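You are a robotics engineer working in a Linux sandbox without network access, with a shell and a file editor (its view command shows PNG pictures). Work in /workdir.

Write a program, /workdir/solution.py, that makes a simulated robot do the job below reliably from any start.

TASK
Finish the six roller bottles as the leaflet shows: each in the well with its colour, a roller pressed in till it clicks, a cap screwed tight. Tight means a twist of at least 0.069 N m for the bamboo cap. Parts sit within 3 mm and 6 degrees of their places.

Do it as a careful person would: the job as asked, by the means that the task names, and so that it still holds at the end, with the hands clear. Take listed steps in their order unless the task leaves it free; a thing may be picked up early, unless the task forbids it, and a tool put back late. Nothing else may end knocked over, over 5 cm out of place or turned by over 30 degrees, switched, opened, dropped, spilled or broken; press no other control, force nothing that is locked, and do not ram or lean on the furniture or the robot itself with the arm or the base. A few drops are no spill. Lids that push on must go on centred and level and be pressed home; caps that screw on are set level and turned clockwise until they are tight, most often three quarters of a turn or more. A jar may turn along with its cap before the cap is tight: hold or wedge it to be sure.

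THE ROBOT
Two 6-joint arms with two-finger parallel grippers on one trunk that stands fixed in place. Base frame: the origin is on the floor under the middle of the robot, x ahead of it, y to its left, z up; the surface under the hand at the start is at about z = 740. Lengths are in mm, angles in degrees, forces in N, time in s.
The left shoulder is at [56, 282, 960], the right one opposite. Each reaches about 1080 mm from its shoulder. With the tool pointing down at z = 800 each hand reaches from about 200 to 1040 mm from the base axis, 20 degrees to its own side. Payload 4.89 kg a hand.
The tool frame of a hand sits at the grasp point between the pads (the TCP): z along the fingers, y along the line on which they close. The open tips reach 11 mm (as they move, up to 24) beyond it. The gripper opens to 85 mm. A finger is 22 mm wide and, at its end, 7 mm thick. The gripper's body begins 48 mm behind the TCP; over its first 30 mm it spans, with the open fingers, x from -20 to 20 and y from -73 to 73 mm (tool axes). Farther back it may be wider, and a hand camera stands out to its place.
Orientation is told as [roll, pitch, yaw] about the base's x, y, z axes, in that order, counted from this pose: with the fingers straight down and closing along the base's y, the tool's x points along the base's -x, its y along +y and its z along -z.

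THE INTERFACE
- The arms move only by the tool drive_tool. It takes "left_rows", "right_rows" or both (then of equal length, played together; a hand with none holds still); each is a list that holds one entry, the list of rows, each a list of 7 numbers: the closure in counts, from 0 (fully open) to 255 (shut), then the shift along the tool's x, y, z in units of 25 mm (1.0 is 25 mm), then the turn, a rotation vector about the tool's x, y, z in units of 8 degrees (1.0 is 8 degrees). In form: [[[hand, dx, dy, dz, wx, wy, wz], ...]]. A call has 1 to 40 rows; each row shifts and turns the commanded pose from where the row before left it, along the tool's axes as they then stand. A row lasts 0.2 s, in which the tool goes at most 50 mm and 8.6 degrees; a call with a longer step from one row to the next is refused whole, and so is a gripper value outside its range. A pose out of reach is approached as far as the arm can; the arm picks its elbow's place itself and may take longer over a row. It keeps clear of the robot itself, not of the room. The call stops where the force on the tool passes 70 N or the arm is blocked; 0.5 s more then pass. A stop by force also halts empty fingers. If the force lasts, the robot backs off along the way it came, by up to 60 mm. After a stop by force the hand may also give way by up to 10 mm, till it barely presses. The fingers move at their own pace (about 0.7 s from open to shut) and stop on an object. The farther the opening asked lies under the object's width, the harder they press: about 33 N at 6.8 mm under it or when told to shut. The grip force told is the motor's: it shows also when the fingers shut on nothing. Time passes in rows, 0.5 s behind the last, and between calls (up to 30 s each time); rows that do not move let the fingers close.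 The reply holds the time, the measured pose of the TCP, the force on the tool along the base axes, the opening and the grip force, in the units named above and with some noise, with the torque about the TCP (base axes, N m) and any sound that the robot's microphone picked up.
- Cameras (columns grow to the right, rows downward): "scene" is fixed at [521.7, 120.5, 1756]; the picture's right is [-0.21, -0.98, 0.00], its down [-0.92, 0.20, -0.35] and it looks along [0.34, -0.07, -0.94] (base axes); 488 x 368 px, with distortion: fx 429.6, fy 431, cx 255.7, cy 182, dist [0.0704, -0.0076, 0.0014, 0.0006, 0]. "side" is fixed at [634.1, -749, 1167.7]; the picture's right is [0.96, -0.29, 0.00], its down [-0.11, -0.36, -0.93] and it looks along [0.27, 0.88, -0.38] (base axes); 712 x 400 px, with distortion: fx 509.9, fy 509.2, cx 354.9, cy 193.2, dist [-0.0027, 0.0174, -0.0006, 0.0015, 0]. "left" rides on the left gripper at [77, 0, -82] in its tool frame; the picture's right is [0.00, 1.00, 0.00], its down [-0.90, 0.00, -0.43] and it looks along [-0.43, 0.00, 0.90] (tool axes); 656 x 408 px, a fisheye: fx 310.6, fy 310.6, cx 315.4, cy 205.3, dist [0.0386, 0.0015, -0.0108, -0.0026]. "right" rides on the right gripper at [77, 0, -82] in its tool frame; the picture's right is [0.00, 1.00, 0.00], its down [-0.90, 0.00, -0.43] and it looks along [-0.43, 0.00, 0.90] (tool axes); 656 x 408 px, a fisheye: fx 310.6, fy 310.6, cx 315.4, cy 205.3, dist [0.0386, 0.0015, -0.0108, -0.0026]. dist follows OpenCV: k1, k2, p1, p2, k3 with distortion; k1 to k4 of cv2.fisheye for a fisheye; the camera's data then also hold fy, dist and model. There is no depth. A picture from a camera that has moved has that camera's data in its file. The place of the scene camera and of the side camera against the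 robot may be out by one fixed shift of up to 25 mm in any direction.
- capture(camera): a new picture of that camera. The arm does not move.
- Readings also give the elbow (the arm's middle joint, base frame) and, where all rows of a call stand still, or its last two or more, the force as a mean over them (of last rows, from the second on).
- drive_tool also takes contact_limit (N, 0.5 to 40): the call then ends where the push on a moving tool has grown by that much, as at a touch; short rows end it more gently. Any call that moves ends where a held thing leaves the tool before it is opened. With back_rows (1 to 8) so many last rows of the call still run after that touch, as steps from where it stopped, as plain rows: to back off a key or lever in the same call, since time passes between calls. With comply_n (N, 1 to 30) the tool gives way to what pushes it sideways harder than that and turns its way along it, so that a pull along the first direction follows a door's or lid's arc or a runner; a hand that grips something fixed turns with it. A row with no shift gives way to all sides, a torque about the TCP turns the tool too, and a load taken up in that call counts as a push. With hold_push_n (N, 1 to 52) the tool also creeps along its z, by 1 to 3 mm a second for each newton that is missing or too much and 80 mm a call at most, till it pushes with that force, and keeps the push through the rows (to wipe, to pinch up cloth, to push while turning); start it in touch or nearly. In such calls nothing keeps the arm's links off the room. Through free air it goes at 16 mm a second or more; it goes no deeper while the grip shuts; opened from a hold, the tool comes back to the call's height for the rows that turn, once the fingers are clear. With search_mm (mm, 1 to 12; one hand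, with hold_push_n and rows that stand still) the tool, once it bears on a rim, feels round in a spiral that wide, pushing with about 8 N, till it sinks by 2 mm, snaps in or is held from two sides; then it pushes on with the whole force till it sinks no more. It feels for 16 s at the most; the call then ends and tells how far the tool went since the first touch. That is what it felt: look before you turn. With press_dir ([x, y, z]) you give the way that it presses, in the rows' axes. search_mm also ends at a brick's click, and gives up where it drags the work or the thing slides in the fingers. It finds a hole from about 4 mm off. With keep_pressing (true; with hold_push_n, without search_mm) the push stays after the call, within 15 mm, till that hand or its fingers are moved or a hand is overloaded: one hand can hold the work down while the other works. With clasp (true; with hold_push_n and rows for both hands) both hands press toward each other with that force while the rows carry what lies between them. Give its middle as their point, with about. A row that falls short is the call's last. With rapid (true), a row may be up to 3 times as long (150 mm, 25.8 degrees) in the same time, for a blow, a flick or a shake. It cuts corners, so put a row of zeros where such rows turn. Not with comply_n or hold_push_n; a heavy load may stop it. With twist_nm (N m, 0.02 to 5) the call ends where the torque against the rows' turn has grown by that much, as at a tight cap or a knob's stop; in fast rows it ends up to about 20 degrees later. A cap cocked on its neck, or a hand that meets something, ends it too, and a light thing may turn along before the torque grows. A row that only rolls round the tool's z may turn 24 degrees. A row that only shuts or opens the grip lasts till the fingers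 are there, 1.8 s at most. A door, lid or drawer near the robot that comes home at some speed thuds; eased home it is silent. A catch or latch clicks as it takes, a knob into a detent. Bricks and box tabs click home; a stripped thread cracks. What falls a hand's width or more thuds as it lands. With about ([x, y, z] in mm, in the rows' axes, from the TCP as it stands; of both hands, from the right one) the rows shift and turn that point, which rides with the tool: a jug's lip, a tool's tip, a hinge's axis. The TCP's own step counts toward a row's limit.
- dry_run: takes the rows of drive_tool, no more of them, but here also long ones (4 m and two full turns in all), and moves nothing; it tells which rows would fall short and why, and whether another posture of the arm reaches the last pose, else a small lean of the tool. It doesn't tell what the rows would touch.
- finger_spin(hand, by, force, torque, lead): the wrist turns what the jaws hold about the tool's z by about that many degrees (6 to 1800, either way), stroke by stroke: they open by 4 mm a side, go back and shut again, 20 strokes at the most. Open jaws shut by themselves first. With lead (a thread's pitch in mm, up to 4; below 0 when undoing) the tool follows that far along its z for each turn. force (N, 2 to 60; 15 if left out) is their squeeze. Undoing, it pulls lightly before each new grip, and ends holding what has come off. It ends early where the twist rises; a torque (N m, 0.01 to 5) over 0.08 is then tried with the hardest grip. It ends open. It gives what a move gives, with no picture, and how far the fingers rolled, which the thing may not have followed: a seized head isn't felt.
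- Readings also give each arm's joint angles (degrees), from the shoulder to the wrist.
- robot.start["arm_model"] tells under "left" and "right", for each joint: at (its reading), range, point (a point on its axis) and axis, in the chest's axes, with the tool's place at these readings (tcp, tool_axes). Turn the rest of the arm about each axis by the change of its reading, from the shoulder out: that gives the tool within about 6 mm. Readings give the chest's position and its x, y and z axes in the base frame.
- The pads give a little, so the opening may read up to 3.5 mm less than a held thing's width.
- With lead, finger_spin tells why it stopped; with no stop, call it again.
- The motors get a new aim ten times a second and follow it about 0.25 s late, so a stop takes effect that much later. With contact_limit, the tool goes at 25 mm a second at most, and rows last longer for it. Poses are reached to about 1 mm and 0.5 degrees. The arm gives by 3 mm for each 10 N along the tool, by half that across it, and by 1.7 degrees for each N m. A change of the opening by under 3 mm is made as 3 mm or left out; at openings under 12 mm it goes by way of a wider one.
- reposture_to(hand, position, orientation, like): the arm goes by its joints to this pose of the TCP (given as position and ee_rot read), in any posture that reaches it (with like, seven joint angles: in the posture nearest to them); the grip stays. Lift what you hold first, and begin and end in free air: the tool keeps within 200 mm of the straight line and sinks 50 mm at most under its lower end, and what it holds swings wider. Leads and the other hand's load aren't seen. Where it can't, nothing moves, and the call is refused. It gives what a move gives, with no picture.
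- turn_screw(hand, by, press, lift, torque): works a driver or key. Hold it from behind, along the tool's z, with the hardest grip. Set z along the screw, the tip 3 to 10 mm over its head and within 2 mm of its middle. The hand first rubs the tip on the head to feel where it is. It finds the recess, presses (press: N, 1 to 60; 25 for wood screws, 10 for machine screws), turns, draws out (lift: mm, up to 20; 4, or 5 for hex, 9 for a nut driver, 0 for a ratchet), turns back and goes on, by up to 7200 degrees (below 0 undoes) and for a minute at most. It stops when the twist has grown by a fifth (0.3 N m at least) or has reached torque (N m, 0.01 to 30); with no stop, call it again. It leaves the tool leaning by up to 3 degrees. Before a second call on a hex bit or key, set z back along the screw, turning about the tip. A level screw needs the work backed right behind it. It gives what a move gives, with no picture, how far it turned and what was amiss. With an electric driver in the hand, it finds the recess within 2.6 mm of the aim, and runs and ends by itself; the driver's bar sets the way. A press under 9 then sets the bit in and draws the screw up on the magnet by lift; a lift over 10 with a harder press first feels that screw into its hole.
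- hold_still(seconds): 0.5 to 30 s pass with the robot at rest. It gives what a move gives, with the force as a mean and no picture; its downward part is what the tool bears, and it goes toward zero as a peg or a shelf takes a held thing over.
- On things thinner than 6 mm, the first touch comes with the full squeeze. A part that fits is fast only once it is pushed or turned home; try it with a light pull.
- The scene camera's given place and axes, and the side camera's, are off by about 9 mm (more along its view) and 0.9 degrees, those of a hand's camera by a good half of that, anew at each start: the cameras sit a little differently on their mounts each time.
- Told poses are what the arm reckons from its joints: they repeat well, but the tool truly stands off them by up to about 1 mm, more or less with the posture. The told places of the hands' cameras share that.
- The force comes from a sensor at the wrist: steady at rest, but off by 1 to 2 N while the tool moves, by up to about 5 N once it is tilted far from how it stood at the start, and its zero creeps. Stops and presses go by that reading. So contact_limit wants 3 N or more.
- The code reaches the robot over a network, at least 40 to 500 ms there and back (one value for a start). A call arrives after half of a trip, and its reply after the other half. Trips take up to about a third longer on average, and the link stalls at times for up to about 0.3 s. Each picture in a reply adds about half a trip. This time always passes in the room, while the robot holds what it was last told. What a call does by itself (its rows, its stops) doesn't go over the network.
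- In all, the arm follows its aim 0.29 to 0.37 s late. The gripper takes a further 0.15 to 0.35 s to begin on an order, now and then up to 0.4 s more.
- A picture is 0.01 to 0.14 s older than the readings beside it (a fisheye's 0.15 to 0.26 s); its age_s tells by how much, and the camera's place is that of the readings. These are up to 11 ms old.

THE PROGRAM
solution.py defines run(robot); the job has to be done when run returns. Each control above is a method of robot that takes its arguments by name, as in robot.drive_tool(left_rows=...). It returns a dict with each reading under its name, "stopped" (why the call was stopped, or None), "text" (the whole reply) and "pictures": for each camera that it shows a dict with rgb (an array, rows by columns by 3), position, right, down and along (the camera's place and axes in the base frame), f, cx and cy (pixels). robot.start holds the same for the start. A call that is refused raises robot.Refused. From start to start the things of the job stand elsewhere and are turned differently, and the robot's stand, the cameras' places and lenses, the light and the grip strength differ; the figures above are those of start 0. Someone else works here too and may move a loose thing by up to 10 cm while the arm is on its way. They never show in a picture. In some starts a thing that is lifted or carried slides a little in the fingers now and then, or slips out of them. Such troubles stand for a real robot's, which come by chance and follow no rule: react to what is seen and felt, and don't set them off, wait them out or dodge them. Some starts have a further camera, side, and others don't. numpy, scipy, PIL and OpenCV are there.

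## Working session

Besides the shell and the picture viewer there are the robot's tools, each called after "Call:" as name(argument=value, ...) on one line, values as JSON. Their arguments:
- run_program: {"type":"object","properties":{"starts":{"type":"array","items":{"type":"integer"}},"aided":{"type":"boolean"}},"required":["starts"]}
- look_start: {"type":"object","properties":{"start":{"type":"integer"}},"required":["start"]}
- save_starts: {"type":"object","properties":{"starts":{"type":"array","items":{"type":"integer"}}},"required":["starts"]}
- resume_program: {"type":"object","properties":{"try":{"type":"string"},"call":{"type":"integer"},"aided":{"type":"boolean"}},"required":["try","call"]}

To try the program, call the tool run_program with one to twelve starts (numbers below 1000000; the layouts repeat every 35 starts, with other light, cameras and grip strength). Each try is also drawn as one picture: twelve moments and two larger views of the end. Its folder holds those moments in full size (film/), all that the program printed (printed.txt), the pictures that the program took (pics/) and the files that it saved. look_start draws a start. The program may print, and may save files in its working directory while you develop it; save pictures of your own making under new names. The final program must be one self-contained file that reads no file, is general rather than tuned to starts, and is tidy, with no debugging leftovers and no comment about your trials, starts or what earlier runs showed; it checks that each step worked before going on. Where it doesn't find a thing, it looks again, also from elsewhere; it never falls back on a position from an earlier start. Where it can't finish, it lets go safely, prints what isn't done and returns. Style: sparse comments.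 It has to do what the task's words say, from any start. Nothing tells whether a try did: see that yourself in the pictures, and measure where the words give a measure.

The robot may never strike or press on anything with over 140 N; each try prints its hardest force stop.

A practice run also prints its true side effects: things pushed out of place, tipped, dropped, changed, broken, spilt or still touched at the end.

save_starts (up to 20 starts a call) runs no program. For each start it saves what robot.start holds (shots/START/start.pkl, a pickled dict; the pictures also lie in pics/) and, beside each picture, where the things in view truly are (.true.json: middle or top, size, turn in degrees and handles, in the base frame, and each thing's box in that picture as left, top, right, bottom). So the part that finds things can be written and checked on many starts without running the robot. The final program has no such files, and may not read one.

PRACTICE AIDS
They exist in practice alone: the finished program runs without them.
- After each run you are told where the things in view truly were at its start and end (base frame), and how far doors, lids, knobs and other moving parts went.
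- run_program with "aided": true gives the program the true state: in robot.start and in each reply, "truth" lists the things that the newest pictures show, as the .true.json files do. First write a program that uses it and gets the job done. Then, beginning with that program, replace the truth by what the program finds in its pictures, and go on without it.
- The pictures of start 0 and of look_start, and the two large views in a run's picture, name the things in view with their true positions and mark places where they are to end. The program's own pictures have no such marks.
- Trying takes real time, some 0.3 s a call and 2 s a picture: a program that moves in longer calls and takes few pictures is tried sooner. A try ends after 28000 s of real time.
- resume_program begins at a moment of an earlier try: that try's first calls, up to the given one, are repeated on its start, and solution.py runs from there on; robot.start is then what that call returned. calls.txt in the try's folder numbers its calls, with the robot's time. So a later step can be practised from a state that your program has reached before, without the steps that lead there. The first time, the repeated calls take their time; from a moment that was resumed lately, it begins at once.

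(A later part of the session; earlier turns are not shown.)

```bash
cd /workdir; python3 -c "
import json,pickle,numpy as np
for s in range(35):
    T=json.load(open(f'shots/{s}/pics/000_scene.true.json'))['things']
    d=pickle.load(open(f'shots/{s}/start.pkl','rb'))
    names=set(t['name'] for t in T)
    b=[t for t in T if 'block' in t['name']][0]
    print(s,'n',len(T),'block',b['centre'],b['size'],b['yaw'],'cams',list(d['pictures']), 'L',d['left_position'],'chest',d['chest position'])
    for key in ['bottle','steel','cap']:
        print('    ',key,' '.join('(%d,%d,%d|%d,%d)'%(*t['centre'],t['yaw'],t['tilt']) for t in T if key in t['name'] and 'block' not in t['name']), set(tuple(t['size']) for t in T if key in t['name'] and 'block' not in t['name']))
"
```

```text
0 n 16 block [855.0, 126.0, 752.0] [248.0, 58.0, 24.0] -19.0 cams ['scene', 'right', 'left', 'side'] L [566.5, 271.1, 1044.2] chest [-0.3, -0.2, 959.8]
     bottle (885,331,780|93,0) (983,301,780|77,0) (987,493,780|-130,0) (873,258,772|-92,0) (969,409,780|159,0) (924,283,780|11,0) {(20.0, 20.0, 64.0)}
     steel (664,-104,747|-166,94) (694,-222,747|106,94) (806,-35,747|66,94) (1070,-187,747|-159,94) (872,-229,755|84,94) {(14.0, 14.0, 22.0)}
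     cap (864,-156,758|7,90) (812,-110,758|-1,90) (937,-329,750|-96,90) (981,-243,758|114,90) {(21.0, 21.0, 30.0)}
1 n 16 block [745.0, 157.0, 752.0] [248.0, 58.0, 24.0] -157.0 cams ['scene', 'right', 'left', 'side'] L [621.0, 404.6, 1092.5] chest [-0.1, 0.1, 960.0]
     bottle (991,490,750|89,90) (868,304,772|15,0) (931,547,780|-106,0) (894,291,750|180,90) (923,374,780|-44,0) (758,563,780|-145,0) {(20.0, 20.0, 64.0)}
     steel (631,-123,747|48,94) (688,-39,755|-11,94) (667,-65,747|134,94) (767,-232,755|23,94) (895,-214,755|5,94) {(14.0, 14.0, 22.0)}
     cap (893,-95,758|-20,90) (865,-14,758|-51,90) (848,26,750|-27,90) (757,-29,758|-19,90) {(21.0, 21.0, 30.0)}
2 n 16 block [813.0, 117.0, 752.0] [248.0, 58.0, 24.0] -66.0 cams ['scene', 'right', 'left', 'side'] L [569.4, 337.2, 1018.4] chest [0.0, 0.1, 959.9]
     bottle (954,336,772|-79,0) (756,296,780|144,0) (891,400,780|-131,0) (862,516,780|60,0) (910,472,780|-117,0) (843,310,780|22,0) {(20.0, 20.0, 64.0)}
     steel (743,-126,755|3,94) (715,-20,747|-17,94) (652,-255,747|-168,94) (916,-133,755|123,94) (850,-272,755|37,94) {(14.0, 14.0, 22.0)}
     cap (800,-181,758|-173,90) (831,-16,750|-135,90) (934,-87,758|-111,90) (987,-247,750|-136,90) {(21.0, 21.0, 30.0)}
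3 n 16 block [749.0, 142.0, 752.0] [248.0, 58.0, 24.0] -157.0 cams ['scene', 'right', 'left', 'side'] L [579.4, 258.7, 1040.5] chest [0.0, 0.0, 960.2]
     bottle (770,332,780|8,0) (819,385,780|-38,0) (931,390,780|-32,0) (789,601,750|180,90) (899,352,780|89,0) (911,502,780|131,0) {(20.0, 20.0, 64.0)}
     steel (695,-41,755|153,94) (688,-102,755|27,94) (748,-177,755|34,94) (862,-196,755|63,94) (745,-248,755|134,94) {(14.0, 14.0, 22.0)}
     cap (861,-248,758|-16,88) (831,12,750|90,90) (791,-26,758|176,90) (927,-73,758|-118,90) {(21.0, 21.0, 30.0)}
4 n 16 block [840.0, 157.0, 752.0] [248.0, 58.0, 24.0] -34.0 cams ['scene', 'right', 'left', 'side'] L [621.6, 353.9, 1020.2] chest [-0.2, -0.1, 960.2]
     bottle (893,344,780|138,0) (813,497,780|-159,0) (981,393,750|-92,90) (766,322,780|-135,0) (770,548,780|-19,0) (892,485,780|-114,0) {(20.0, 20.0, 64.0)}
     steel (745,-237,755|46,94) (662,-131,747|133,94) (690,-117,755|25,94) (807,-125,755|32,94) (783,-208,755|74,94) {(14.0, 14.0, 22.0)}
     cap (756,-17,758|53,90) (749,-185,758|-11,90) (937,-271,750|-66,90) (841,-224,758|44,90) {(21.0, 21.0, 30.0)}
5 n 16 block [856.0, -51.0, 752.0] [248.0, 58.0, 24.0] -15.0 cams ['scene', 'right', 'left', 'side'] L [592.6, 201.6, 1017.7] chest [0.0, -0.0, 959.9]
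     bottle (1023,183,766|167,53) (998,273,780|-156,0) (990,387,780|33,0) (822,400,780|-46,0) (889,324,780|128,0) (828,185,780|-26,0) {(20.0, 20.0, 64.0)}
     steel (698,-327,747|95,94) (668,-272,747|-131,94) (721,-238,747|162,94) (878,-189,755|-100,94) (989,-344,755|-154,94) {(14.0, 14.0, 22.0)}
     cap (885,-369,758|120,90) (894,-316,758|-124,89) (817,-410,755|-88,180) (966,-401,750|-97,90) {(21.0, 21.0, 30.0)}
6 n 16 block [751.0, 14.0, 752.0] [248.0, 58.0, 24.0] -26.0 cams ['scene', 'right', 'left', 'side'] L [641.5, 214.2, 1004.6] chest [0.1, -0.0, 960.0]
     bottle (766,424,780|-21,0) (934,268,780|-42,0) (825,463,750|-3,90) (958,388,780|80,0) (846,155,772|-134,0) (828,358,780|-23,0) {(20.0, 20.0, 64.0)}
     steel (618,-227,747|-116,94) (676,-390,747|44,94) (656,-356,747|-159,94) (812,-376,755|120,94) (902,-369,755|-108,94) {(14.0, 14.0, 22.0)}
     cap (956,-220,755|-20,111) (853,-412,750|-106,90) (880,-163,758|-45,90) (763,-160,758|143,90) {(21.0, 21.0, 30.0)}
7 n 16 block [836.0, 196.0, 752.0] [248.0, 58.0, 24.0] 150.0 cams ['scene', 'right', 'left', 'side'] L [607.9, 376.7, 1018.2] chest [-0.0, 0.0, 960.1]
     bottle (796,336,780|-107,0) (911,572,772|114,0) (820,527,780|-165,0) (818,421,780|-111,0) (905,322,780|-43,0) (960,444,780|-141,0) {(20.0, 20.0, 64.0)}
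     steel (703,-18,755|121,94) (668,-80,747|142,94) (638,-54,747|-148,94) (760,-216,755|-74,94) (752,-163,755|29,94) {(14.0, 14.0, 22.0)}
     cap (959,-133,754|-26,72) (878,-14,758|55,90) (928,-224,758|60,90) (782,-18,758|-109,90) {(21.0, 21.0, 30.0)}
8 n 16 block [872.0, 100.0, 752.0] [248.0, 58.0, 24.0] -90.0 cams ['scene', 'right', 'left', 'side'] L [599.1, 173.5, 1088.3] chest [-0.0, 0.1, 959.9]
     bottle (747,537,750|1,90) (886,286,780|-7,0) (809,467,780|-10,0) (870,468,780|-33,0) (978,440,750|93,90) (799,374,780|-122,0) {(20.0, 20.0, 64.0)}
     steel (621,-38,747|172,94) (706,-305,747|11,94) (673,-259,747|-136,94) (976,-139,747|-44,94) (964,-230,747|-27,94) {(14.0, 14.0, 22.0)}
     cap (784,-258,758|98,90) (808,-138,758|94,90) (853,-277,758|165,89) (819,-60,758|99,90) {(21.0, 21.0, 30.0)}
9 n 16 block [825.0, 45.0, 752.0] [248.0, 58.0, 24.0] -7.0 cams ['scene', 'right', 'left', 'side'] L [568.1, 239.6, 1087.1] chest [0.1, 0.2, 959.9]
     bottle (880,207,772|81,0) (936,372,780|-143,0) (801,393,780|-163,0) (929,284,780|-107,0) (877,473,772|-164,0) (768,436,780|-11,0) {(20.0, 20.0, 64.0)}
     steel (667,-229,747|108,94) (667,-204,747|52,94) (710,-296,755|-52,94) (819,-205,755|-4,94) (815,-94,755|-121,94) {(14.0, 14.0, 22.0)}
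     cap (915,-250,758|-121,90) (921,-162,758|96,90) (761,-301,758|25,90) (753,-222,758|-10,89) {(21.0, 21.0, 30.0)}
10 n 16 block [820.0, 155.0, 752.0] [248.0, 58.0, 24.0] 162.0 cams ['scene', 'right', 'left', 'side'] L [707.5, 347.4, 986.0] chest [-0.1, 0.1, 960.0]
     bottle (964,394,780|36,0) (964,440,780|67,0) (885,573,772|-131,0) (865,420,780|-113,0) (876,478,780|-161,0) (935,599,750|-5,90) {(20.0, 20.0, 64.0)}
     steel (774,-20,755|-21,94) (721,-47,747|-17,94) (686,-125,747|-36,94) (803,-85,755|12,94) (976,9,747|57,94) {(14.0, 14.0, 22.0)}
     cap (1006,-204,754|31,109) (998,11,755|87,111) (826,-11,758|-99,90) (854,-152,758|-18,90) {(21.0, 21.0, 30.0)}
11 n 16 block [864.0, 112.0, 752.0] [248.0, 58.0, 24.0] -54.0 cams ['scene', 'right', 'left', 'side'] L [564.4, 235.3, 1016.3] chest [0.1, -0.1, 960.1]
     bottle (850,344,780|9,0) (810,509,780|-160,0) (958,419,780|-169,0) (865,240,750|173,90) (972,261,772|-154,0) (982,468,780|-123,0) {(20.0, 20.0, 64.0)}
     steel (660,-183,747|-148,94) (745,-254,755|154,94) (707,-231,747|-36,94) (884,-148,755|-52,94) (982,-114,755|-3,94) {(14.0, 14.0, 22.0)}
     cap (798,13,750|-79,90) (961,-308,750|-72,90) (882,-276,758|-95,90) (1019,-51,750|26,90) {(21.0, 21.0, 30.0)}
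12 n 16 block [823.0, 199.0, 752.0] [248.0, 58.0, 24.0] 141.0 cams ['scene', 'right', 'left', 'side'] L [569.8, 301.4, 1004.3] chest [-0.2, -0.0, 960.0]
     bottle (926,525,772|143,0) (754,486,780|164,0) (917,478,750|86,90) (915,435,750|-92,90) (836,380,780|150,0) (773,554,780|-36,0) {(20.0, 20.0, 64.0)}
     steel (691,-101,755|135,94) (767,65,747|55,94) (667,-94,747|125,94) (823,-203,747|-127,94) (927,-11,755|166,94) {(14.0, 14.0, 22.0)}
     cap (737,-226,750|35,90) (981,-145,750|-110,90) (835,59,755|49,67) (915,62,754|99,110) {(21.0, 21.0, 30.0)}
13 n 16 block [805.0, 19.0, 752.0] [248.0, 58.0, 24.0] 84.0 cams ['scene', 'right', 'left', 'side'] L [536.5, 162.8, 1013.2] chest [-0.0, -0.0, 960.1]
     bottle (810,199,780|44,0) (813,459,750|-4,90) (832,284,780|-101,0) (846,365,780|-153,0) (890,401,780|166,0) (952,316,780|149,0) {(20.0, 20.0, 64.0)}
     steel (790,-344,755|21,94) (711,-319,747|108,94) (757,-426,747|-72,94) (859,-213,755|35,94) (831,-136,747|79,94) {(14.0, 14.0, 22.0)}
     cap (942,-296,758|55,90) (1104,-291,750|-178,90) (951,-251,758|85,90) (889,-251,758|88,90) {(21.0, 21.0, 30.0)}
14 n 16 block [817.0, 87.0, 752.0] [248.0, 58.0, 24.0] 179.0 cams ['scene', 'right', 'left', 'side'] L [653.5, 178.9, 1010.9] chest [-0.4, 0.1, 959.8]
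     bottle (937,323,780|14,0) (813,288,780|-105,0) (818,411,780|-108,0) (881,232,750|-1,90) (956,452,772|-91,0) (899,411,780|-133,0) {(20.0, 20.0, 64.0)}
     steel (742,-138,755|-21,94) (690,-167,755|87,94) (646,-225,747|124,94) (775,-70,755|-32,94) (807,-308,747|180,94) {(14.0, 14.0, 22.0)}
     cap (813,-194,758|-16,90) (886,-64,758|-37,90) (849,-280,758|-98,90) (937,-133,758|-144,90) {(21.0, 21.0, 30.0)}
15 n 16 block [755.0, 146.0, 752.0] [248.0, 58.0, 24.0] -155.0 cams ['scene', 'right', 'left', 'side'] L [639.0, 371.5, 1083.5] chest [0.0, -0.1, 959.9]
     bottle (979,542,750|-88,90) (945,370,780|159,0) (816,399,780|85,0) (811,289,750|-176,90) (753,604,750|1,90) (931,328,780|8,0) {(20.0, 20.0, 64.0)}
     steel (667,-66,747|89,94) (744,-100,755|147,94) (675,-45,747|6,94) (894,-37,755|108,94) (821,-251,747|-78,94) {(14.0, 14.0, 22.0)}
     cap (993,-77,750|151,90) (997,-125,750|159,90) (814,-285,750|158,90) (874,-134,758|96,90) {(21.0, 21.0, 30.0)}
16 n 16 block [748.0, 131.0, 752.0] [248.0, 58.0, 24.0] -14.0 cams ['scene', 'right', 'left', 'side'] L [660.6, 328.6, 1058.5] chest [-0.1, -0.0, 960.1]
     bottle (748,284,780|-147,0) (970,313,764|40,59) (858,260,772|-52,0) (873,505,780|172,0) (821,555,750|0,90) (920,484,780|-115,0) {(20.0, 20.0, 64.0)}
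     steel (648,-85,747|40,94) (692,-212,755|45,94) (697,-315,747|35,94) (750,-118,755|-78,94) (936,-264,755|39,94) {(14.0, 14.0, 22.0)}
     cap (841,-384,750|-83,90) (1018,-119,750|-162,90) (820,-53,758|94,90) (932,25,750|80,90) {(21.0, 21.0, 30.0)}
17 n 16 block [796.0, 66.0, 752.0] [248.0, 58.0, 24.0] -120.0 cams ['scene', 'right', 'left', 'side'] L [543.1, 138.5, 1036.8] chest [0.1, 0.1, 960.0]
     bottle (857,461,780|-104,0) (789,185,750|-175,90) (986,361,750|-84,90) (951,305,780|-8,0) (904,276,780|-86,0) (902,238,780|-47,0) {(20.0, 20.0, 64.0)}
     steel (724,-321,755|-103,94) (692,-244,755|-110,94) (637,-285,747|145,94) (943,-127,755|-17,94) (899,-176,755|49,94) {(14.0, 14.0, 22.0)}
     cap (863,-302,758|144,90) (860,-105,758|-171,90) (936,-288,758|156,90) (903,-115,758|146,90) {(21.0, 21.0, 30.0)}
18 n 16 block [754.0, 52.0, 752.0] [248.0, 58.0, 24.0] -80.0 cams ['scene', 'right', 'left', 'side'] L [527.5, 190.5, 1060.7] chest [0.0, 0.0, 959.9]
     bottle (823,291,780|-130,0) (881,491,750|-4,90) (796,366,780|-99,0) (810,240,780|-141,0) (937,313,780|-162,0) (931,180,750|-1,90) {(20.0, 20.0, 64.0)}
     steel (655,-211,747|139,94) (644,-301,747|-75,94) (740,-333,755|-146,94) (864,-305,755|-12,94) (955,-186,747|17,94) {(14.0, 14.0, 22.0)}
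     cap (873,-141,758|152,90) (783,-322,758|165,90) (831,-52,750|-76,90) (797,-260,758|178,89) {(21.0, 21.0, 30.0)}
19 n 16 block [892.0, 160.0, 752.0] [248.0, 58.0, 24.0] 133.0 cams ['scene', 'right', 'left', 'side'] L [632.2, 274.8, 990.1] chest [0.2, -0.0, 959.9]
     bottle (926,542,780|-25,0) (973,514,780|96,0) (978,386,780|12,0) (863,383,780|-170,0) (818,335,780|136,0) (851,558,780|34,0) {(20.0, 20.0, 64.0)}
     steel (717,-38,747|13,94) (721,-258,747|-9,94) (682,-189,747|124,94) (932,-135,755|27,94) (868,-90,755|-89,94) {(14.0, 14.0, 22.0)}
     cap (951,-226,758|13,90) (883,-298,750|84,90) (835,-226,758|68,90) (1007,-186,755|0,111) {(21.0, 21.0, 30.0)}
20 n 16 block [739.0, 104.0, 752.0] [248.0, 58.0, 24.0] -160.0 cams ['scene', 'right', 'left', 'side'] L [684.1, 271.9, 984.7] chest [0.1, -0.1, 959.9]
     bottle (799,280,780|23,0) (807,504,780|11,0) (805,366,780|114,0) (750,281,780|119,0) (881,228,750|175,90) (862,481,780|-44,0) {(20.0, 20.0, 64.0)}
     steel (677,-127,747|-165,94) (639,-71,747|-52,94) (658,-197,747|165,94) (866,-24,747|178,94) (941,-270,755|174,94) {(14.0, 14.0, 22.0)}
     cap (869,-109,758|166,90) (814,4,750|-86,90) (858,-203,758|-142,90) (839,-280,758|-3,89) {(21.0, 21.0, 30.0)}
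21 n 16 block [783.0, 141.0, 752.0] [248.0, 58.0, 24.0] -4.0 cams ['scene', 'right', 'left', 'side'] L [378.1, 655.6, 1041.9] chest [0.0, -0.1, 959.9]
     bottle (885,459,780|-72,0) (801,404,780|161,0) (940,362,780|107,0) (887,528,780|47,0) (899,397,780|83,0) (934,422,780|-164,0) {(20.0, 20.0, 64.0)}
     steel (704,12,747|-177,94) (684,-178,747|47,94) (686,-160,747|-110,94) (883,-148,755|93,94) (885,-228,755|164,94) {(14.0, 14.0, 22.0)}
     cap (952,55,750|-55,90) (1029,-58,750|45,90) (802,-125,758|2,90) (925,-161,758|133,90) {(21.0, 21.0, 30.0)}
22 n 16 block [838.0, 157.0, 752.0] [248.0, 58.0, 24.0] -24.0 cams ['scene', 'right', 'left', 'side'] L [593.2, 244.6, 1072.4] chest [-0.0, 0.0, 959.9]
     bottle (819,311,780|-180,0) (913,228,750|0,90) (802,260,772|178,0) (875,492,780|-167,0) (939,504,780|155,0) (940,331,780|-81,0) {(20.0, 20.0, 64.0)}
     steel (739,-228,755|-147,94) (679,-289,751|58,176) (744,-151,755|-54,94) (878,-171,755|28,94) (847,-18,747|-85,94) {(14.0, 14.0, 22.0)}
     cap (798,-91,758|-158,89) (925,-37,754|101,110) (915,-275,758|115,90) (1011,-154,750|39,90) {(21.0, 21.0, 30.0)}
23 n 16 block [832.0, -94.0, 752.0] [248.0, 58.0, 24.0] 157.0 cams ['scene', 'right', 'left', 'side'] L [423.5, 565.9, 1135.6] chest [-0.1, -0.1, 960.0]
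     bottle (882,156,780|-124,0) (975,375,772|-115,0) (876,280,780|-68,0) (907,337,780|-54,0) (986,260,780|-1,0) (982,195,780|-100,0) {(20.0, 20.0, 64.0)}
     steel (702,-286,747|171,94) (729,-438,750|57,152) (769,-414,755|77,94) (836,-500,747|122,94) (926,-475,747|11,94) {(14.0, 14.0, 22.0)}
     cap (794,-252,758|-172,90) (946,-302,758|115,90) (874,-237,758|142,90) (862,-292,758|137,90) {(21.0, 21.0, 30.0)}
24 n 16 block [883.0, 69.0, 752.0] [248.0, 58.0, 24.0] -47.0 cams ['scene', 'right', 'left', 'side'] L [511.2, 230.1, 1076.4] chest [-0.1, -0.2, 960.2]
     bottle (1005,208,772|-20,0) (953,343,780|23,0) (926,464,780|147,0) (834,235,780|-87,0) (814,471,780|-121,0) (985,386,780|-123,0) {(20.0, 20.0, 64.0)}
     steel (705,-300,747|54,94) (677,-147,747|18,94) (785,-113,755|77,94) (980,-351,755|-89,94) (961,-279,755|89,94) {(14.0, 14.0, 22.0)}
     cap (938,-341,758|147,90) (824,-319,758|116,90) (880,-175,758|35,90) (1039,-375,750|-65,90) {(21.0, 21.0, 30.0)}
25 n 16 block [751.0, 25.0, 752.0] [248.0, 58.0, 24.0] -16.0 cams ['scene', 'right', 'left', 'side'] L [527.5, 189.6, 1073.7] chest [-0.1, 0.2, 959.8]
     bottle (773,404,780|-144,0) (843,180,780|34,0) (826,287,780|-154,0) (869,449,750|1,90) (914,207,780|-92,0) (934,159,772|-70,0) {(20.0, 20.0, 64.0)}
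     steel (658,-219,747|-63,94) (658,-359,747|1,94) (659,-392,747|20,94) (899,-157,755|-125,94) (787,-365,755|-134,94) {(14.0, 14.0, 22.0)}
     cap (801,-185,758|-103,90) (968,-199,750|23,90) (838,-416,750|176,90) (828,-323,758|-32,90) {(21.0, 21.0, 30.0)}
26 n 16 block [753.0, 47.0, 752.0] [248.0, 58.0, 24.0] 179.0 cams ['scene', 'right', 'left', 'side'] L [588.0, 230.9, 1080.5] chest [0.3, 0.0, 960.1]
     bottle (782,521,772|-149,0) (956,290,767|101,51) (796,335,780|69,0) (883,341,780|-74,0) (772,266,780|51,0) (855,286,780|-124,0) {(20.0, 20.0, 64.0)}
     steel (651,-292,747|-95,94) (673,-196,747|-176,94) (614,-62,747|-80,94) (868,-266,755|13,94) (728,-305,747|-54,94) {(14.0, 14.0, 22.0)}
     cap (939,-142,758|-90,91) (886,-130,758|-130,90) (955,-179,755|22,113) (906,-280,758|151,90) {(21.0, 21.0, 30.0)}
27 n 16 block [732.0, 158.0, 752.0] [248.0, 58.0, 24.0] 152.0 cams ['scene', 'right', 'left', 'side'] L [583.8, 244.3, 1011.8] chest [0.1, 0.0, 959.9]
     bottle (933,442,780|-159,0) (889,380,780|125,0) (898,520,772|126,0) (900,208,750|-152,90) (975,361,772|62,0) (890,312,780|-19,0) {(20.0, 20.0, 64.0)}
     steel (693,-161,755|11,94) (743,-220,755|171,94) (673,-202,747|138,94) (899,-216,755|35,94) (817,-275,755|39,94) {(14.0, 14.0, 22.0)}
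     cap (802,-231,758|-2,90) (856,-81,758|-121,90) (865,-58,758|-134,89) (752,-145,763|106,0) {(21.0, 21.0, 30.0)}
28 n 16 block [827.0, 115.0, 752.0] [248.0, 58.0, 24.0] -162.0 cams ['scene', 'right', 'left', 'side'] L [649.4, 270.7, 1009.5] chest [-0.1, 0.0, 960.0]
     bottle (869,508,780|90,0) (751,328,780|-27,0) (861,329,780|-111,0) (915,258,772|-51,0) (873,260,772|-64,0) (878,393,780|174,0) {(20.0, 20.0, 64.0)}
     steel (696,-30,747|88,94) (649,-183,747|-23,94) (753,-309,747|-165,94) (826,-19,747|61,94) (804,-193,755|152,94) {(14.0, 14.0, 22.0)}
     cap (751,-124,758|-6,90) (864,-206,758|151,90) (944,-118,758|-80,88) (970,-332,750|104,90) {(21.0, 21.0, 30.0)}
29 n 16 block [799.0, 60.0, 752.0] [248.0, 58.0, 24.0] -158.0 cams ['scene', 'right', 'left', 'side'] L [702.7, 301.9, 1024.2] chest [-0.0, 0.0, 960.1]
     bottle (762,469,780|-5,0) (784,420,780|-133,0) (887,407,780|135,0) (934,516,750|-75,90) (883,246,750|-164,90) (799,363,780|5,0) {(20.0, 20.0, 64.0)}
     steel (718,-323,747|65,94) (663,-78,747|-64,94) (619,-199,747|-39,94) (876,-282,755|-162,94) (870,-199,755|72,94) {(14.0, 14.0, 22.0)}
     cap (846,-66,758|-43,90) (825,-204,758|-89,90) (1015,-252,750|-3,90) (963,-67,750|56,89) {(21.0, 21.0, 30.0)}
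30 n 16 block [837.0, 13.0, 752.0] [248.0, 58.0, 24.0] 134.0 cams ['scene', 'right', 'left', 'side'] L [622.3, 232.1, 1041.5] chest [0.2, -0.1, 960.0]
     bottle (902,211,780|89,0) (791,406,780|102,0) (816,259,780|38,0) (896,424,772|-143,0) (819,212,780|-123,0) (925,372,780|48,0) {(20.0, 20.0, 64.0)}
     steel (607,-253,747|-98,94) (642,-399,747|9,94) (662,-208,747|-26,94) (851,-190,755|-167,94) (958,-191,747|39,94) {(14.0, 14.0, 22.0)}
     cap (807,-217,758|-103,90) (806,-257,758|-167,90) (883,-312,758|-143,90) (820,-139,755|99,111) {(21.0, 21.0, 30.0)}
31 n 16 block [884.0, 64.0, 752.0] [248.0, 58.0, 24.0] -143.0 cams ['scene', 'right', 'left', 'side'] L [571.1, 234.7, 1020.7] chest [0.0, 0.1, 960.0]
     bottle (925,277,780|-152,0) (1007,306,772|176,0) (969,378,780|164,0) (823,442,780|79,0) (895,225,780|-24,0) (863,386,780|98,0) {(20.0, 20.0, 64.0)}
     steel (743,-239,755|-150,94) (703,-194,747|-87,94) (648,-180,747|-162,94) (882,-174,755|-37,94) (968,-374,747|-10,94) {(14.0, 14.0, 22.0)}
     cap (918,-287,758|-158,90) (785,-413,750|-94,90) (874,-397,750|128,90) (985,-220,758|-104,90) {(21.0, 21.0, 30.0)}
32 n 16 block [842.0, 33.0, 752.0] [248.0, 58.0, 24.0] -55.0 cams ['scene', 'right', 'left', 'side'] L [537.8, 157.9, 1000.7] chest [-0.1, 0.1, 960.1]
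     bottle (894,460,750|178,90) (840,371,780|-82,0) (784,189,780|1,0) (905,187,780|22,0) (948,393,780|116,0) (768,413,780|-24,0) {(20.0, 20.0, 64.0)}
     steel (668,-254,747|-53,94) (692,-326,755|56,94) (672,-178,747|-6,94) (801,-303,755|103,94) (917,-403,747|-67,94) {(14.0, 14.0, 22.0)}
     cap (813,-389,758|-145,88) (824,-99,750|-79,90) (747,-185,758|157,90) (805,-238,758|129,90) {(21.0, 21.0, 30.0)}
33 n 16 block [734.0, 54.0, 752.0] [248.0, 58.0, 24.0] 140.0 cams ['scene', 'right', 'left', 'side'] L [568.2, 171.6, 1038.7] chest [0.0, 0.0, 960.0]
     bottle (891,300,780|-160,0) (954,333,772|137,0) (768,254,780|144,0) (819,155,750|-176,90) (853,388,780|-175,0) (890,350,780|25,0) {(20.0, 20.0, 64.0)}
     steel (616,-164,747|-106,94) (678,-342,747|1,94) (706,-165,755|-9,94) (859,-168,755|-177,94) (873,-426,747|107,94) {(14.0, 14.0, 22.0)}
     cap (890,-379,758|-119,90) (930,-162,758|-133,90) (808,-332,758|-143,90) (773,-464,750|-98,90) {(21.0, 21.0, 30.0)}
34 n 16 block [768.0, 114.0, 752.0] [248.0, 58.0, 24.0] 116.0 cams ['scene', 'right', 'left', 'side'] L [691.3, 375.3, 987.7] chest [-0.1, -0.1, 960.2]
     bottle (900,326,780|171,0) (917,288,780|175,0) (873,562,750|-3,90) (902,376,780|39,0) (976,431,750|-91,90) (793,514,780|125,0) {(20.0, 20.0, 64.0)}
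     steel (653,-91,747|161,94) (674,-67,747|23,94) (668,-292,747|-63,94) (894,-188,755|-159,94) (862,-79,755|174,94) {(14.0, 14.0, 22.0)}
     cap (763,-54,758|-111,89) (918,-279,758|176,90) (955,-215,750|180,90) (750,-260,758|93,90) {(21.0, 21.0, 30.0)}
```

```bash
mkdir -p /workdir/src && cd /workdir && cat > src/x0.py <<'EOF'
import time, pickle
import numpy as np
from scipy.spatial.transform import Rotation as Rot
R0 = np.diag([-1.0, 1.0, -1.0])
def rot(axis, deg):
    a = np.asarray(axis, float)
    return Rot.from_rotvec(a / np.linalg.norm(a) * np.radians(deg)).as_matrix()
def rpy(r, p, y):
    return Rot.from_euler('xyz', [r, p, y], degrees=True).as_matrix() @ R0
class X:
    def __init__(s, robot):
        s.r = robot; s.last = robot.start; s.g = {'left': 0, 'right': 0}; s.shots = []
    def pose(s, h):
        return np.array(s.last[h + '_position']), rpy(*s.last[h + '_ee_rot'])
    def rows(s, h, p, R, step=45, ang=8, g=None, frm=None):
        p0, Ra = frm or s.pose(h)
        if R is None: R = Ra
        p = np.array(p, float)
        w = Rot.from_matrix(Ra.T @ R).as_rotvec()
        n = int(max(1, np.ceil(np.linalg.norm(p - p0) / step), np.ceil(np.degrees(np.linalg.norm(w)) / ang)))
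        out = []
        for i in range(n):
            Ri = Ra @ Rot.from_rotvec(w * i / n).as_matrix()
            out.append([s.g[h] if g is None else g] + list(Ri.T @ (p - p0) / n / 25) + list(np.degrees(w) / n / 8))
        return out
    def move(s, h, p, R=None, step=45, ang=8, **kw):
        rows = s.rows(h, p, R, step, ang)
        for i in range(0, len(rows), 40):
            s.last = s.r.drive_tool(**{h + '_rows': [[[float(v) for v in r] for r in rows[i:i + 40]]]}, **kw)
            if s.last['stopped']: break
        s.show(h, 'move %s' % np.round(p, 1))
    def grip(s, h, g, n=1):
        s.g[h] = g
        s.last = s.r.drive_tool(**{h + '_rows': [[[g, 0, 0, 0, 0, 0, 0]] * n]})
        s.show(h, 'grip %s' % g)
    def show(s, h, tag):
        l = s.last
        extra = {k: v for k, v in l.items() if not k.startswith(('left_', 'right_', 'chest')) and k not in ('text', 'pictures', 'time', 'stopped', 'truth', 'arm_model')}
        print(h[0], tag, 't', l['time'], l[h + '_position'], l[h + '_ee_rot'], 'F', l[h + '_force'], 'T', l[h + '_wrist_torque'], 'w', l[h + '_grip_width'], l[h + '_grasp_force'], l['stopped'] or '', extra or '')
    def cap(s, c):
        s.last = s.r.capture(camera=c)
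        s.shots.append(s.last)
        return s.last['pictures'][c]
    def save(s):
        pickle.dump(s.shots, open('shots.pkl', 'wb'))
EOF
cat src/x0.py > solution.py; cat >> solution.py <<'EOF'
def run(robot):
    import os, sys
    x = X(robot)
    print(os.getcwd(), [m for m in dir(robot) if not m.startswith('_')])
    print(robot.start.get('truth'))
    t=time.time()
    x.move('left', [900, 200, 930], rpy(0, -30, -5))
    print(x.last['text'], list(x.last.keys()), list(x.last['pictures']), time.time()-t); t=time.time()
    x.cap('left'); print(x.last['text'], time.time()-t)
    x.move('left', [985, 160, 880], rpy(0, -35, -5))
    x.cap('left')
    x.move('left', [850, 130, 860], rpy(0, 0, 70))
    x.cap('left')
    x.move('left', [850, 280, 850], rpy(0, -20, 0))
    x.cap('left')
    x.move('left', [600, 400, 1000], rpy(0, 0, 0))
    for g in (50,100,150,180,200,220,240,255,0):
        x.grip('right', g)
    x.move('right', [800, -180, 950], rpy(0, 10, 0))
    x.cap('right'); print(x.last.get('truth'))
    x.move('right', [664, -104, 790], rpy(0, 0, 0))
    x.cap('right'); print(x.last.get('truth'))
    x.cap('side')
    x.move('right', [694, -104, 760], rpy(0, 20, 0))
    x.cap('right')
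    x.move('right', [694, -104, 820], rpy(0, 0, 0))
    x.move('right', [840, -140, 790], rpy(0, 0, 0))
    x.cap('right')
    x.move('right', [840, -140, 790], rpy(0, 0, 90))
    x.cap('right')
    x.cap('side')
    r = robot.dry_run(right_rows=[x.rows('right', [1104, -291, 760], rpy(0, -45, 0))])
    print(r)
    x.save()
EOF
```

```text
(no output)
```

Call:
run_program(starts=[0], aided=true)

```text
start 0: the program crashed; ended at 3 s after 2 calls; force stops 0; side effects: none; picture: runs/003_start0/film.png
truly, at the start (base frame, mm): bottle block middle [855.0, 126.0, 752.0], turned -19.0 degrees; purple roller bottle middle [885.0, 331.0, 780.0], turned 93.0 degrees; blue roller bottle middle [983.0, 301.0, 780.0], turned 77.0 degrees; green roller bottle middle [987.0, 493.0, 780.0], turned -130.0 degrees; yellow roller bottle middle [873.0, 258.0, 772.0], turned -92.0 degrees; orange roller bottle middle [969.0, 409.0, 780.0], turned 159.0 degrees; pink roller bottle middle [924.0, 283.0, 780.0], turned 11.0 degrees; steel roller middle [664.0, -104.0, 747.0], turned -166.0 degrees; bamboo cap middle [864.0, -156.0, 758.0], turned 7.0 degrees; steel roller middle [694.0, -222.0, 747.0], turned 106.0 degrees; bamboo cap middle [812.0, -110.0, 758.0], turned -1.0 degrees; steel roller middle [806.0, -35.0, 747.0], turned 66.0 degrees; bamboo cap middle [937.0, -329.0, 750.0], turned -96.0 degrees; steel roller middle [1070.0, -187.0, 747.0], turned -159.0 degrees; bamboo cap middle [981.0, -243.0, 758.0], turned 114.0 degrees; steel roller middle [872.0, -229.0, 755.0], turned 84.0 degrees
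truly, at the end (base frame, mm): bottle block middle [855.0, 126.0, 752.0], turned -19.0 degrees; purple roller bottle middle [885.0, 331.0, 780.0], turned 93.0 degrees; blue roller bottle middle [983.0, 301.0, 780.0], turned 77.0 degrees; green roller bottle middle [987.0, 493.0, 780.0], turned -130.0 degrees; yellow roller bottle middle [873.0, 258.0, 772.0], turned -92.0 degrees; orange roller bottle middle [969.0, 409.0, 780.0], turned 159.0 degrees; pink roller bottle middle [924.0, 283.0, 780.0], turned 11.0 degrees; steel roller middle [664.0, -104.0, 747.0], turned -166.0 degrees; bamboo cap middle [864.0, -156.0, 758.0], turned 7.0 degrees; steel roller middle [694.0, -222.0, 747.0], turned 106.0 degrees; bamboo cap middle [812.0, -110.0, 758.0], turned -1.0 degrees; steel roller middle [806.0, -35.0, 747.0], turned 66.0 degrees; bamboo cap middle [937.0, -329.0, 750.0], turned -96.0 degrees; steel roller middle [1070.0, -187.0, 747.0], turned -159.0 degrees; bamboo cap middle [981.0, -243.0, 758.0], turned 114.0 degrees; steel roller middle [872.0, -229.0, 755.0], turned 84.0 degrees
, 'yaw': -159.0, 'tilt': 94, 'foot_top_z': [736.0, 757.0]}, {'name': 'bamboo cap', 'centre': [981.0, -243.0, 758.0], 'size': [21.0, 21.0, 30.0], 'yaw': 114.0, 'tilt': 90, 'foot_top_z': [747.0, 770.0]}, {'name': 'steel roller', 'centre': [872.0, -229.0, 755.0], 'size': [14.0, 14.0, 22.0], 'yaw': 84.0, 'tilt': 94, 'foot_top_z': [746.0, 764.0]}]
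l move [900 200 930] t 2.4 [900.1, 199.7, 929.9] [0.2, -29.8, -4.9] F [-0.2, 1.1, 0.6] T [-0.14, -0.02, -0.07] w 85.2 0.0  {"left joints allow a turn about the tool's z of": [170.0, -170.0]}
time: 2.4
left_position: [900.1, 199.7, 929.9]
left_ee_rot: [0.2, -29.8, -4.9]
left_force: [-0.2, 1.1, 0.6]
left_wrist_torque: [-0.14, -0.02, -0.07]
left_grip_width: 85.2
left_grasp_force: 0.0
left_joint angles: [6.0, 44.7, 0.0, 71.3, 145.8, 90.7, 0.9]
left_elbow: [356.9, 382.2, 1261.9]
right_position: [584.7, -205.1, 1039.0]
right_ee_rot: [0.1, 0.1, 0.0]
right_force: [0.1, 0.3, 0.2]
right_wrist_torque: [-0.05, 0.02, -0.02]
right_grip_width: 85.2
right_grasp_force: 0.0
right_joint angles: [8.6, 9.7, 0.0, 94.8, 104.4, 89.9, 8.6]
right_elbow: [130.1, -402.1, 1379.0]
left joints allow a turn about the tool's z of: [170.0, -170.0]
chest position: [-0.2, -0.2, 959.8]
chest axes: [[1.0, -0.0001, 0.0], [0.0001, 1.0, 0.0], [0.0, 0.0, 1.0]] ['stopped', 'text', 'time', 'left_position', 'left_ee_rot', 'left_force', 'left_wrist_torque', 'left_grip_width', 'left_grasp_force', 'left_joint angles', 'left_elbow', 'right_position', 'right_ee_rot', 'right_force', 'right_wrist_torque', 'right_grip_width', 'right_grasp_force', 'right_joint angles', 'right_elbow', "left joints allow a turn about the tool's z of", 'chest position', 'chest axes', 'truth', 'pictures'] [] 1.6136038303375244
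taken 0.903609037399292
Traceback (most recent call last):
  File "solution.py", line 55, in run
    x.move('left', [985, 160, 880], rpy(0, -35, -5))
    ~~~~~~^^^^^^^^^^^^^^^^^^^^^^^^^^^^^^^^^^^^^^^^^^
  File "solution.py", line 27, in move
    rows = s.rows(h, p, R, step, ang)
  File "solution.py", line 16, in rows
    p0, Ra = frm or s.pose(h)
                    ~~~~~~^^^
  File "solution.py", line 14, in pose
    return np.array(s.last[h + '_position']), rpy(*s.last[h + '_ee_rot'])
                    ~~~~~~^^^^^^^^^^^^^^^^^
KeyError: 'left_position'
```

```bash
cd /workdir && python3 - <<'EOF'
for f in ('src/x0.py','solution.py'):
    s=open(f).read()
    s=s.replace("""        s.last = s.r.capture(camera=c)
        s.shots.append(s.last)
        return s.last['pictures'][c]""","""        r = s.r.capture(camera=c)
        s.shots.append({**s.last, **r})
        return r['pictures'][c]""").replace("k.startswith(('left_', 'right_', 'chest'))","k.startswith(('left', 'right', 'chest'))")
    s=s.replace("    print(robot.start.get('truth'))\n","").replace("print(x.last['text'], list(x.last.keys()), list(x.last['pictures']), time.time()-t); ","").replace("; print(x.last['text'], time.time()-t)","")
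    s=s.replace("print(x.last.get('truth'))","print([(t['name'],t['centre']) for t in x.shots[-1].get('truth')])")
    s=s.replace("    print(r)\n","    print(r['text'])\n")
    open(f,'w').write(s)
EOF
```

```text
(no output)
```

Call:
run_program(starts=[0], aided=true)

```text
start 0: the program ran to its end; ended at 41 s after 32 calls; force stops 0; side effects: none; picture: runs/004_start0/film.png
truly, at the start (base frame, mm): bottle block middle [855.0, 126.0, 752.0], turned -19.0 degrees; purple roller bottle middle [885.0, 331.0, 780.0], turned 93.0 degrees; blue roller bottle middle [983.0, 301.0, 780.0], turned 77.0 degrees; green roller bottle middle [987.0, 493.0, 780.0], turned -130.0 degrees; yellow roller bottle middle [873.0, 258.0, 772.0], turned -92.0 degrees; orange roller bottle middle [969.0, 409.0, 780.0], turned 159.0 degrees; pink roller bottle middle [924.0, 283.0, 780.0], turned 11.0 degrees; steel roller middle [664.0, -104.0, 747.0], turned -166.0 degrees; bamboo cap middle [864.0, -156.0, 758.0], turned 7.0 degrees; steel roller middle [694.0, -222.0, 747.0], turned 106.0 degrees; bamboo cap middle [812.0, -110.0, 758.0], turned -1.0 degrees; steel roller middle [806.0, -35.0, 747.0], turned 66.0 degrees; bamboo cap middle [937.0, -329.0, 750.0], turned -96.0 degrees; steel roller middle [1070.0, -187.0, 747.0], turned -159.0 degrees; bamboo cap middle [981.0, -243.0, 758.0], turned 114.0 degrees; steel roller middle [872.0, -229.0, 755.0], turned 84.0 degrees
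truly, at the end (base frame, mm): bottle block middle [855.0, 126.0, 752.0], turned -19.0 degrees; purple roller bottle middle [885.0, 331.0, 780.0], turned 93.0 degrees; blue roller bottle middle [983.0, 301.0, 780.0], turned 77.0 degrees; green roller bottle middle [987.0, 493.0, 780.0], turned -130.0 degrees; yellow roller bottle middle [873.0, 258.0, 772.0], turned -92.0 degrees; orange roller bottle middle [969.0, 409.0, 780.0], turned 159.0 degrees; pink roller bottle middle [924.0, 283.0, 780.0], turned 11.0 degrees; steel roller middle [664.0, -104.0, 747.0], turned -166.0 degrees; bamboo cap middle [864.0, -156.0, 758.0], turned 7.0 degrees; steel roller middle [694.0, -222.0, 747.0], turned 106.0 degrees; bamboo cap middle [812.0, -110.0, 758.0], turned -1.0 degrees; steel roller middle [806.0, -35.0, 747.0], turned 66.0 degrees; bamboo cap middle [937.0, -329.0, 750.0], turned -96.0 degrees; steel roller middle [1070.0, -187.0, 747.0], turned -159.0 degrees; bamboo cap middle [981.0, -243.0, 758.0], turned 114.0 degrees; steel roller middle [872.0, -229.0, 755.0], turned 84.0 degrees
3.1 [584.6, -204.9, 1038.9] [0.1, 0.1, 0.0] F [-0.3, 0.3, 0.2] T [-0.06, -0.05, -0.02] w 4.8 0.1  
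r grip 255 t 24.3 [584.6, -204.9, 1038.9] [0.1, 0.1, 0.0] F [0.0, 0.0, 0.0] T [-0.01, -0.01, -0.02] w 0.0 26.5  
r grip 0 t 26.4 [584.6, -204.9, 1038.9] [0.1, 0.1, 0.0] F [-0.2, 0.0, 0.1] T [-0.01, -0.03, -0.02] w 85.2 0.0  
r move [ 800 -180  950] t 28.4 [799.5, -180.1, 949.7] [-0.1, 10.0, 0.0] F [0.1, -0.2, -0.3] T [0.02, 0.01, -0.01] w 85.2 0.1  
[('bottle block', [855.0, 126.0, 752.0]), ('purple roller bottle', [885.0, 331.0, 780.0]), ('blue roller bottle', [983.0, 301.0, 780.0]), ('green roller bottle', [987.0, 493.0, 780.0]), ('yellow roller bottle', [873.0, 258.0, 772.0]), ('orange roller bottle', [969.0, 409.0, 780.0]), ('pink roller bottle', [924.0, 283.0, 780.0]), ('steel roller', [664.0, -104.0, 747.0]), ('bamboo cap', [864.0, -156.0, 758.0]), ('steel roller', [694.0, -222.0, 747.0]), ('bamboo cap', [812.0, -110.0, 758.0]), ('steel roller', [806.0, -35.0, 747.0]), ('bamboo cap', [937.0, -329.0, 750.0]), ('steel roller', [1070.0, -187.0, 747.0]), ('bamboo cap', [981.0, -243.0, 758.0]), ('steel roller', [872.0, -229.0, 755.0])]
r move [ 664 -104  790] t 30.6 [664.6, -103.8, 790.5] [0.0, 0.0, 0.0] F [0.3, -0.3, 0.3] T [0.06, 0.05, -0.01] w 85.2 0.0  
[('bottle block', [855.0, 126.0, 752.0]), ('purple roller bottle', [885.0, 331.0, 780.0]), ('blue roller bottle', [983.0, 301.0, 780.0]), ('green roller bottle', [987.0, 493.0, 780.0]), ('yellow roller bottle', [873.0, 258.0, 772.0]), ('orange roller bottle', [969.0, 409.0, 780.0]), ('pink roller bottle', [924.0, 283.0, 780.0]), ('steel roller', [664.0, -104.0, 747.0]), ('bamboo cap', [864.0, -156.0, 758.0]), ('steel roller', [694.0, -222.0, 747.0]), ('bamboo cap', [812.0, -110.0, 758.0]), ('steel roller', [806.0, -35.0, 747.0]), ('bamboo cap', [937.0, -329.0, 750.0]), ('steel roller', [1070.0, -187.0, 747.0]), ('bamboo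 cap', [981.0, -243.0, 758.0]), ('steel roller', [872.0, -229.0, 755.0])]
r move [ 694 -104  760] t 32.6 [694.1, -103.8, 760.2] [0.1, 20.0, 0.1] F [0.4, -0.1, -0.1] T [0.02, 0.05, 0.01] w 85.2 0.1  
r move [ 694 -104  820] t 34.4 [693.9, -104.3, 819.9] [-0.2, 0.2, 0.1] F [0.1, 0.5, 0.0] T [-0.09, 0.01, -0.02] w 85.2 0.0  
r move [ 840 -140  790] t 36.0 [840.5, -140.4, 789.6] [0.1, -0.1, 0.1] F [0.0, 0.0, 0.0] T [-0.02, 0.01, -0.01] w 85.2 0.0  
r move [ 840 -140  790] t 39.8 [840.0, -140.4, 790.1] [0.0, -0.2, 89.7] F [0.3, -0.1, -0.3] T [0.0, 0.04, -0.01] w 85.2 0.1  
every row is in reach
```

```bash
cd /workdir; ls -la runs/004_start0 runs/004_start0/pics; head -18 runs/004_start0/printed.txt | cut -c1-250; head -5 runs/004_start0/calls.txt | cut -c1-300
cat > mont.py <<'EOF'
import sys
from PIL import Image
def mont(files,out,cols=2,scale=1.0,crop=None):
    ims=[Image.open(f).convert('RGB') if isinstance(f,str) else Image.fromarray(f) for f in files]
    if crop: ims=[im.crop(crop) for im in ims]
    ims=[im.resize((int(im.size[0]*scale),int(im.size[1]*scale)),Image.LANCZOS) for im in ims]
    w=max(i.size[0] for i in ims);h=max(i.size[1] for i in ims)
    W=Image.new('RGB',(cols*w,((len(ims)+cols-1)//cols)*h))
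    for j,im in enumerate(ims): W.paste(im,((j%cols)*w,(j//cols)*h))
    W.save(out)
if __name__=='__main__':
    mont(sys.argv[4:],sys.argv[1],int(sys.argv[2]),float(sys.argv[3]))
EOF
python3 mont.py v/a.png 2 1.4 $(ls runs/004_start0/pics/*left.png | tail -4); python3 mont.py v/b.png 2 1.4 $(ls runs/004_start0/pics/*right.png | tail -5) $(ls runs/004_start0/pics/*side.png | tail -2|head -1)
```

```text
runs/004_start0:
total 9836
drwxr-xr-x 4 agent agent    4096 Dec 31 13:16 .
drwxr-xr-x 4 agent agent    4096 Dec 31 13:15 ..
-rw-r--r-- 1 agent agent     621 Jan  1  1970 calls.txt
drwxr-xr-x 2 agent agent    4096 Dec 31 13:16 film
-rw-r--r-- 1 agent agent 1063209 Jan  1  1970 film.png
drwxr-xr-x 2 agent agent    4096 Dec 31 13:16 pics
-rw-r--r-- 1 agent agent    3865 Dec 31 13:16 printed.txt
-rw-r--r-- 1 agent agent 8976291 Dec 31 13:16 shots.pkl
-rw-r--r-- 1 agent agent    3510 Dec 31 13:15 solution.py

runs/004_start0/pics:
total 4956
drwxr-xr-x 2 agent agent   4096 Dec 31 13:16 .
drwxr-xr-x 4 agent agent   4096 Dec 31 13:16 ..
-rw-r--r-- 1 agent agent    270 Jan  1  1970 000_left.json
-rw-r--r-- 1 agent agent 351198 Jan  1  1970 000_left.png
-rw-r--r-- 1 agent agent    273 Jan  1  1970 000_right.json
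-rw-r--r-- 1 agent agent 306146 Jan  1  1970 000_right.png
-rw-r--r-- 1 agent agent    275 Jan  1  1970 000_scene.json
-rw-r--r-- 1 agent agent 254816 Jan  1  1970 000_scene.png
-rw-r--r-- 1 agent agent    276 Jan  1  1970 000_side.json
-rw-r--r-- 1 agent agent 376067 Jan  1  1970 000_side.png
-rw-r--r-- 1 agent agent    272 Jan  1  1970 002_left.json
-rw-r--r-- 1 agent agent 374217 Jan  1  1970 002_left.png
-rw-r--r-- 1 agent agent    271 Jan  1  1970 004_left.json
-rw-r--r-- 1 agent agent 373906 Jan  1  1970 004_left.png
-rw-r--r-- 1 agent agent    269 Jan  1  1970 007_left.json
-rw-r--r-- 1 agent agent 366357 Jan  1  1970 007_left.png
-rw-r--r-- 1 agent agent    268 Jan  1  1970 009_left.json
-rw-r--r-- 1 agent agent 365442 Jan  1  1970 009_left.png
-rw-r--r-- 1 agent agent    270 Jan  1  1970 024_right.json
-rw-r--r-- 1 agent agent 305219 Jan  1  1970 024_right.png
-rw-r--r-- 1 agent agent    271 Jan  1  1970 027_right.json
-rw-r--r-- 1 agent agent 276680 Jan  1  1970 027_right.png
-rw-r--r-- 1 agent agent    276 Jan  1  1970 028_side.json
-rw-r--r-- 1 agent agent 382244 Jan  1  1970 028_side.png
-rw-r--r-- 1 agent agent    269 Jan  1  1970 030_right.json
-rw-r--r-- 1 agent agent 271440 Jan  1  1970 030_right.png
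-rw-r--r-- 1 agent agent    266 Jan  1  1970 034_right.json
-rw-r--r-- 1 agent agent 295494 Jan  1  1970 034_right.png
-rw-r--r-- 1 agent agent    271 Jan  1  1970 036_right.json
-rw-r--r-- 1 agent agent 298706 Jan  1  1970 036_right.png
-rw-r--r-- 1 agent agent    275 Jan  1  1970 037_side.json
-rw-r--r-- 1 agent agent 376250 Jan  1  1970 037_side.png
/workdir/runs/004_start0 ['Refused', 'start']
l move [900 200 930] t 2.4 [899.7, 199.9, 930.1] [0.1, -29.8, -4.9] F [-0.6, 1.3, 0.5] T [-0.18, -0.06, -0.09] w 85.2 0.0  
l move [985 160 880] t 4.2 [985.1, 160.6, 879.8] [-0.2, -35.0, -5.2] F [-0.7, 1.1, 1.4] T [-0.12, 0.01, -0.08] w 85.2 0.2  
l move [850 130 860] t 7.5 [850.3, 128.6, 860.2] [-0.2, -0.1, 70.1] F [-0.4, -0.3, 0.3] T [0.06, -0.06, 0.03] w 85.2 0.1  
l move [850 280 850] t 10.7 [849.6, 280.1, 850.5] [0.3, -20.1, -0.2] F [-0.6, 0.5, 0.0] T [-0.07, -0.12, -0.03] w 85.2 0.1  
l move [ 600  400 1000] t 13.2 [599.6, 399.9, 999.3] [-0.3, -0.2, 0.1] F [-1.2, 0.6, 0.4] T [-0.06, -0.17, 0.03] w 85.2 0.0  
r grip 50 t 14.6 [584.7, -204.9, 1038.9] [0.1, 0.1, 0.0] F [-0.2, 0.0, 0.4] T [-0.01, -0.04, -0.01] w 68.4 0.1  
r grip 100 t 16.1 [584.6, -204.9, 1038.9] [0.1, 0.1, 0.0] F [-0.3, 0.0, 0.2] T [-0.02, -0.04, -0.01] w 52.4 0.1  
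r grip 150 t 17.5 [584.6, -204.9, 1038.9] [0.1, 0.1, 0.0] F [-0.1, 0.0, 0.2] T [-0.01, -0.02, -0.02] w 35.2 0.1  
r grip 180 t 19.0 [584.6, -204.9, 1038.9] [0.1, 0.1, 0.0] F [-0.3, 0.0, 0.1] T [-0.02, -0.05, -0.02] w 25.2 0.1  
r grip 200 t 20.4 [584.6, -204.9, 1038.9] [0.1, 0.1, 0.0] F [-0.2, 0.3, 0.0] T [-0.05, -0.03, -0.02] w 18.4 0.2  
r grip 220 t 21.9 [584.6, -204.9, 1038.9] [0.1, 0.1, 0.0] F [-0.3, 0.2, 0.2] T [-0.04, -0.05, -0.02] w 11.2 0.1  
r grip 240 t 23.1 [584.6, -204.9, 1038.9] [0.1, 0.1, 0.0] F [-0.3, 0.3, 0.2] T [-0.06, -0.05, -0.02] w 4.8 0.1  
r grip 255 t 24.3 [584.6, -204.9, 1038.9] [0.1, 0.1, 0.0] F [0.0, 0.0, 0.0] T [-0.01, -0.01, -0.02] w 0.0 26.5  
r grip 0 t 26.4 [584.6, -204.9, 1038.9] [0.1, 0.1, 0.0] F [-0.2, 0.0, 0.1] T [-0.01, -0.03, -0.02] w 85.2 0.0  
r move [ 800 -180  950] t 28.4 [799.5, -180.1, 949.7] [-0.1, 10.0, 0.0] F [0.1, -0.2, -0.3] T [0.02, 0.01, -0.01] w 85.2 0.1  
[('bottle block', [855.0, 126.0, 752.0]), ('purple roller bottle', [885.0, 331.0, 780.0]), ('blue roller bottle', [983.0, 301.0, 780.0]), ('green roller bottle', [987.0, 493.0, 780.0]), ('yellow roller bottle', [873.0, 258.0, 772.0]), ('orange roller
r move [ 664 -104  790] t 30.6 [664.6, -103.8, 790.5] [0.0, 0.0, 0.0] F [0.3, -0.3, 0.3] T [0.06, 0.05, -0.01] w 85.2 0.0  
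1 2.4 s drive_tool
2 2.6 s capture
3 4.2 s drive_tool
4 4.4 s capture
5 7.5 s drive_tool
```

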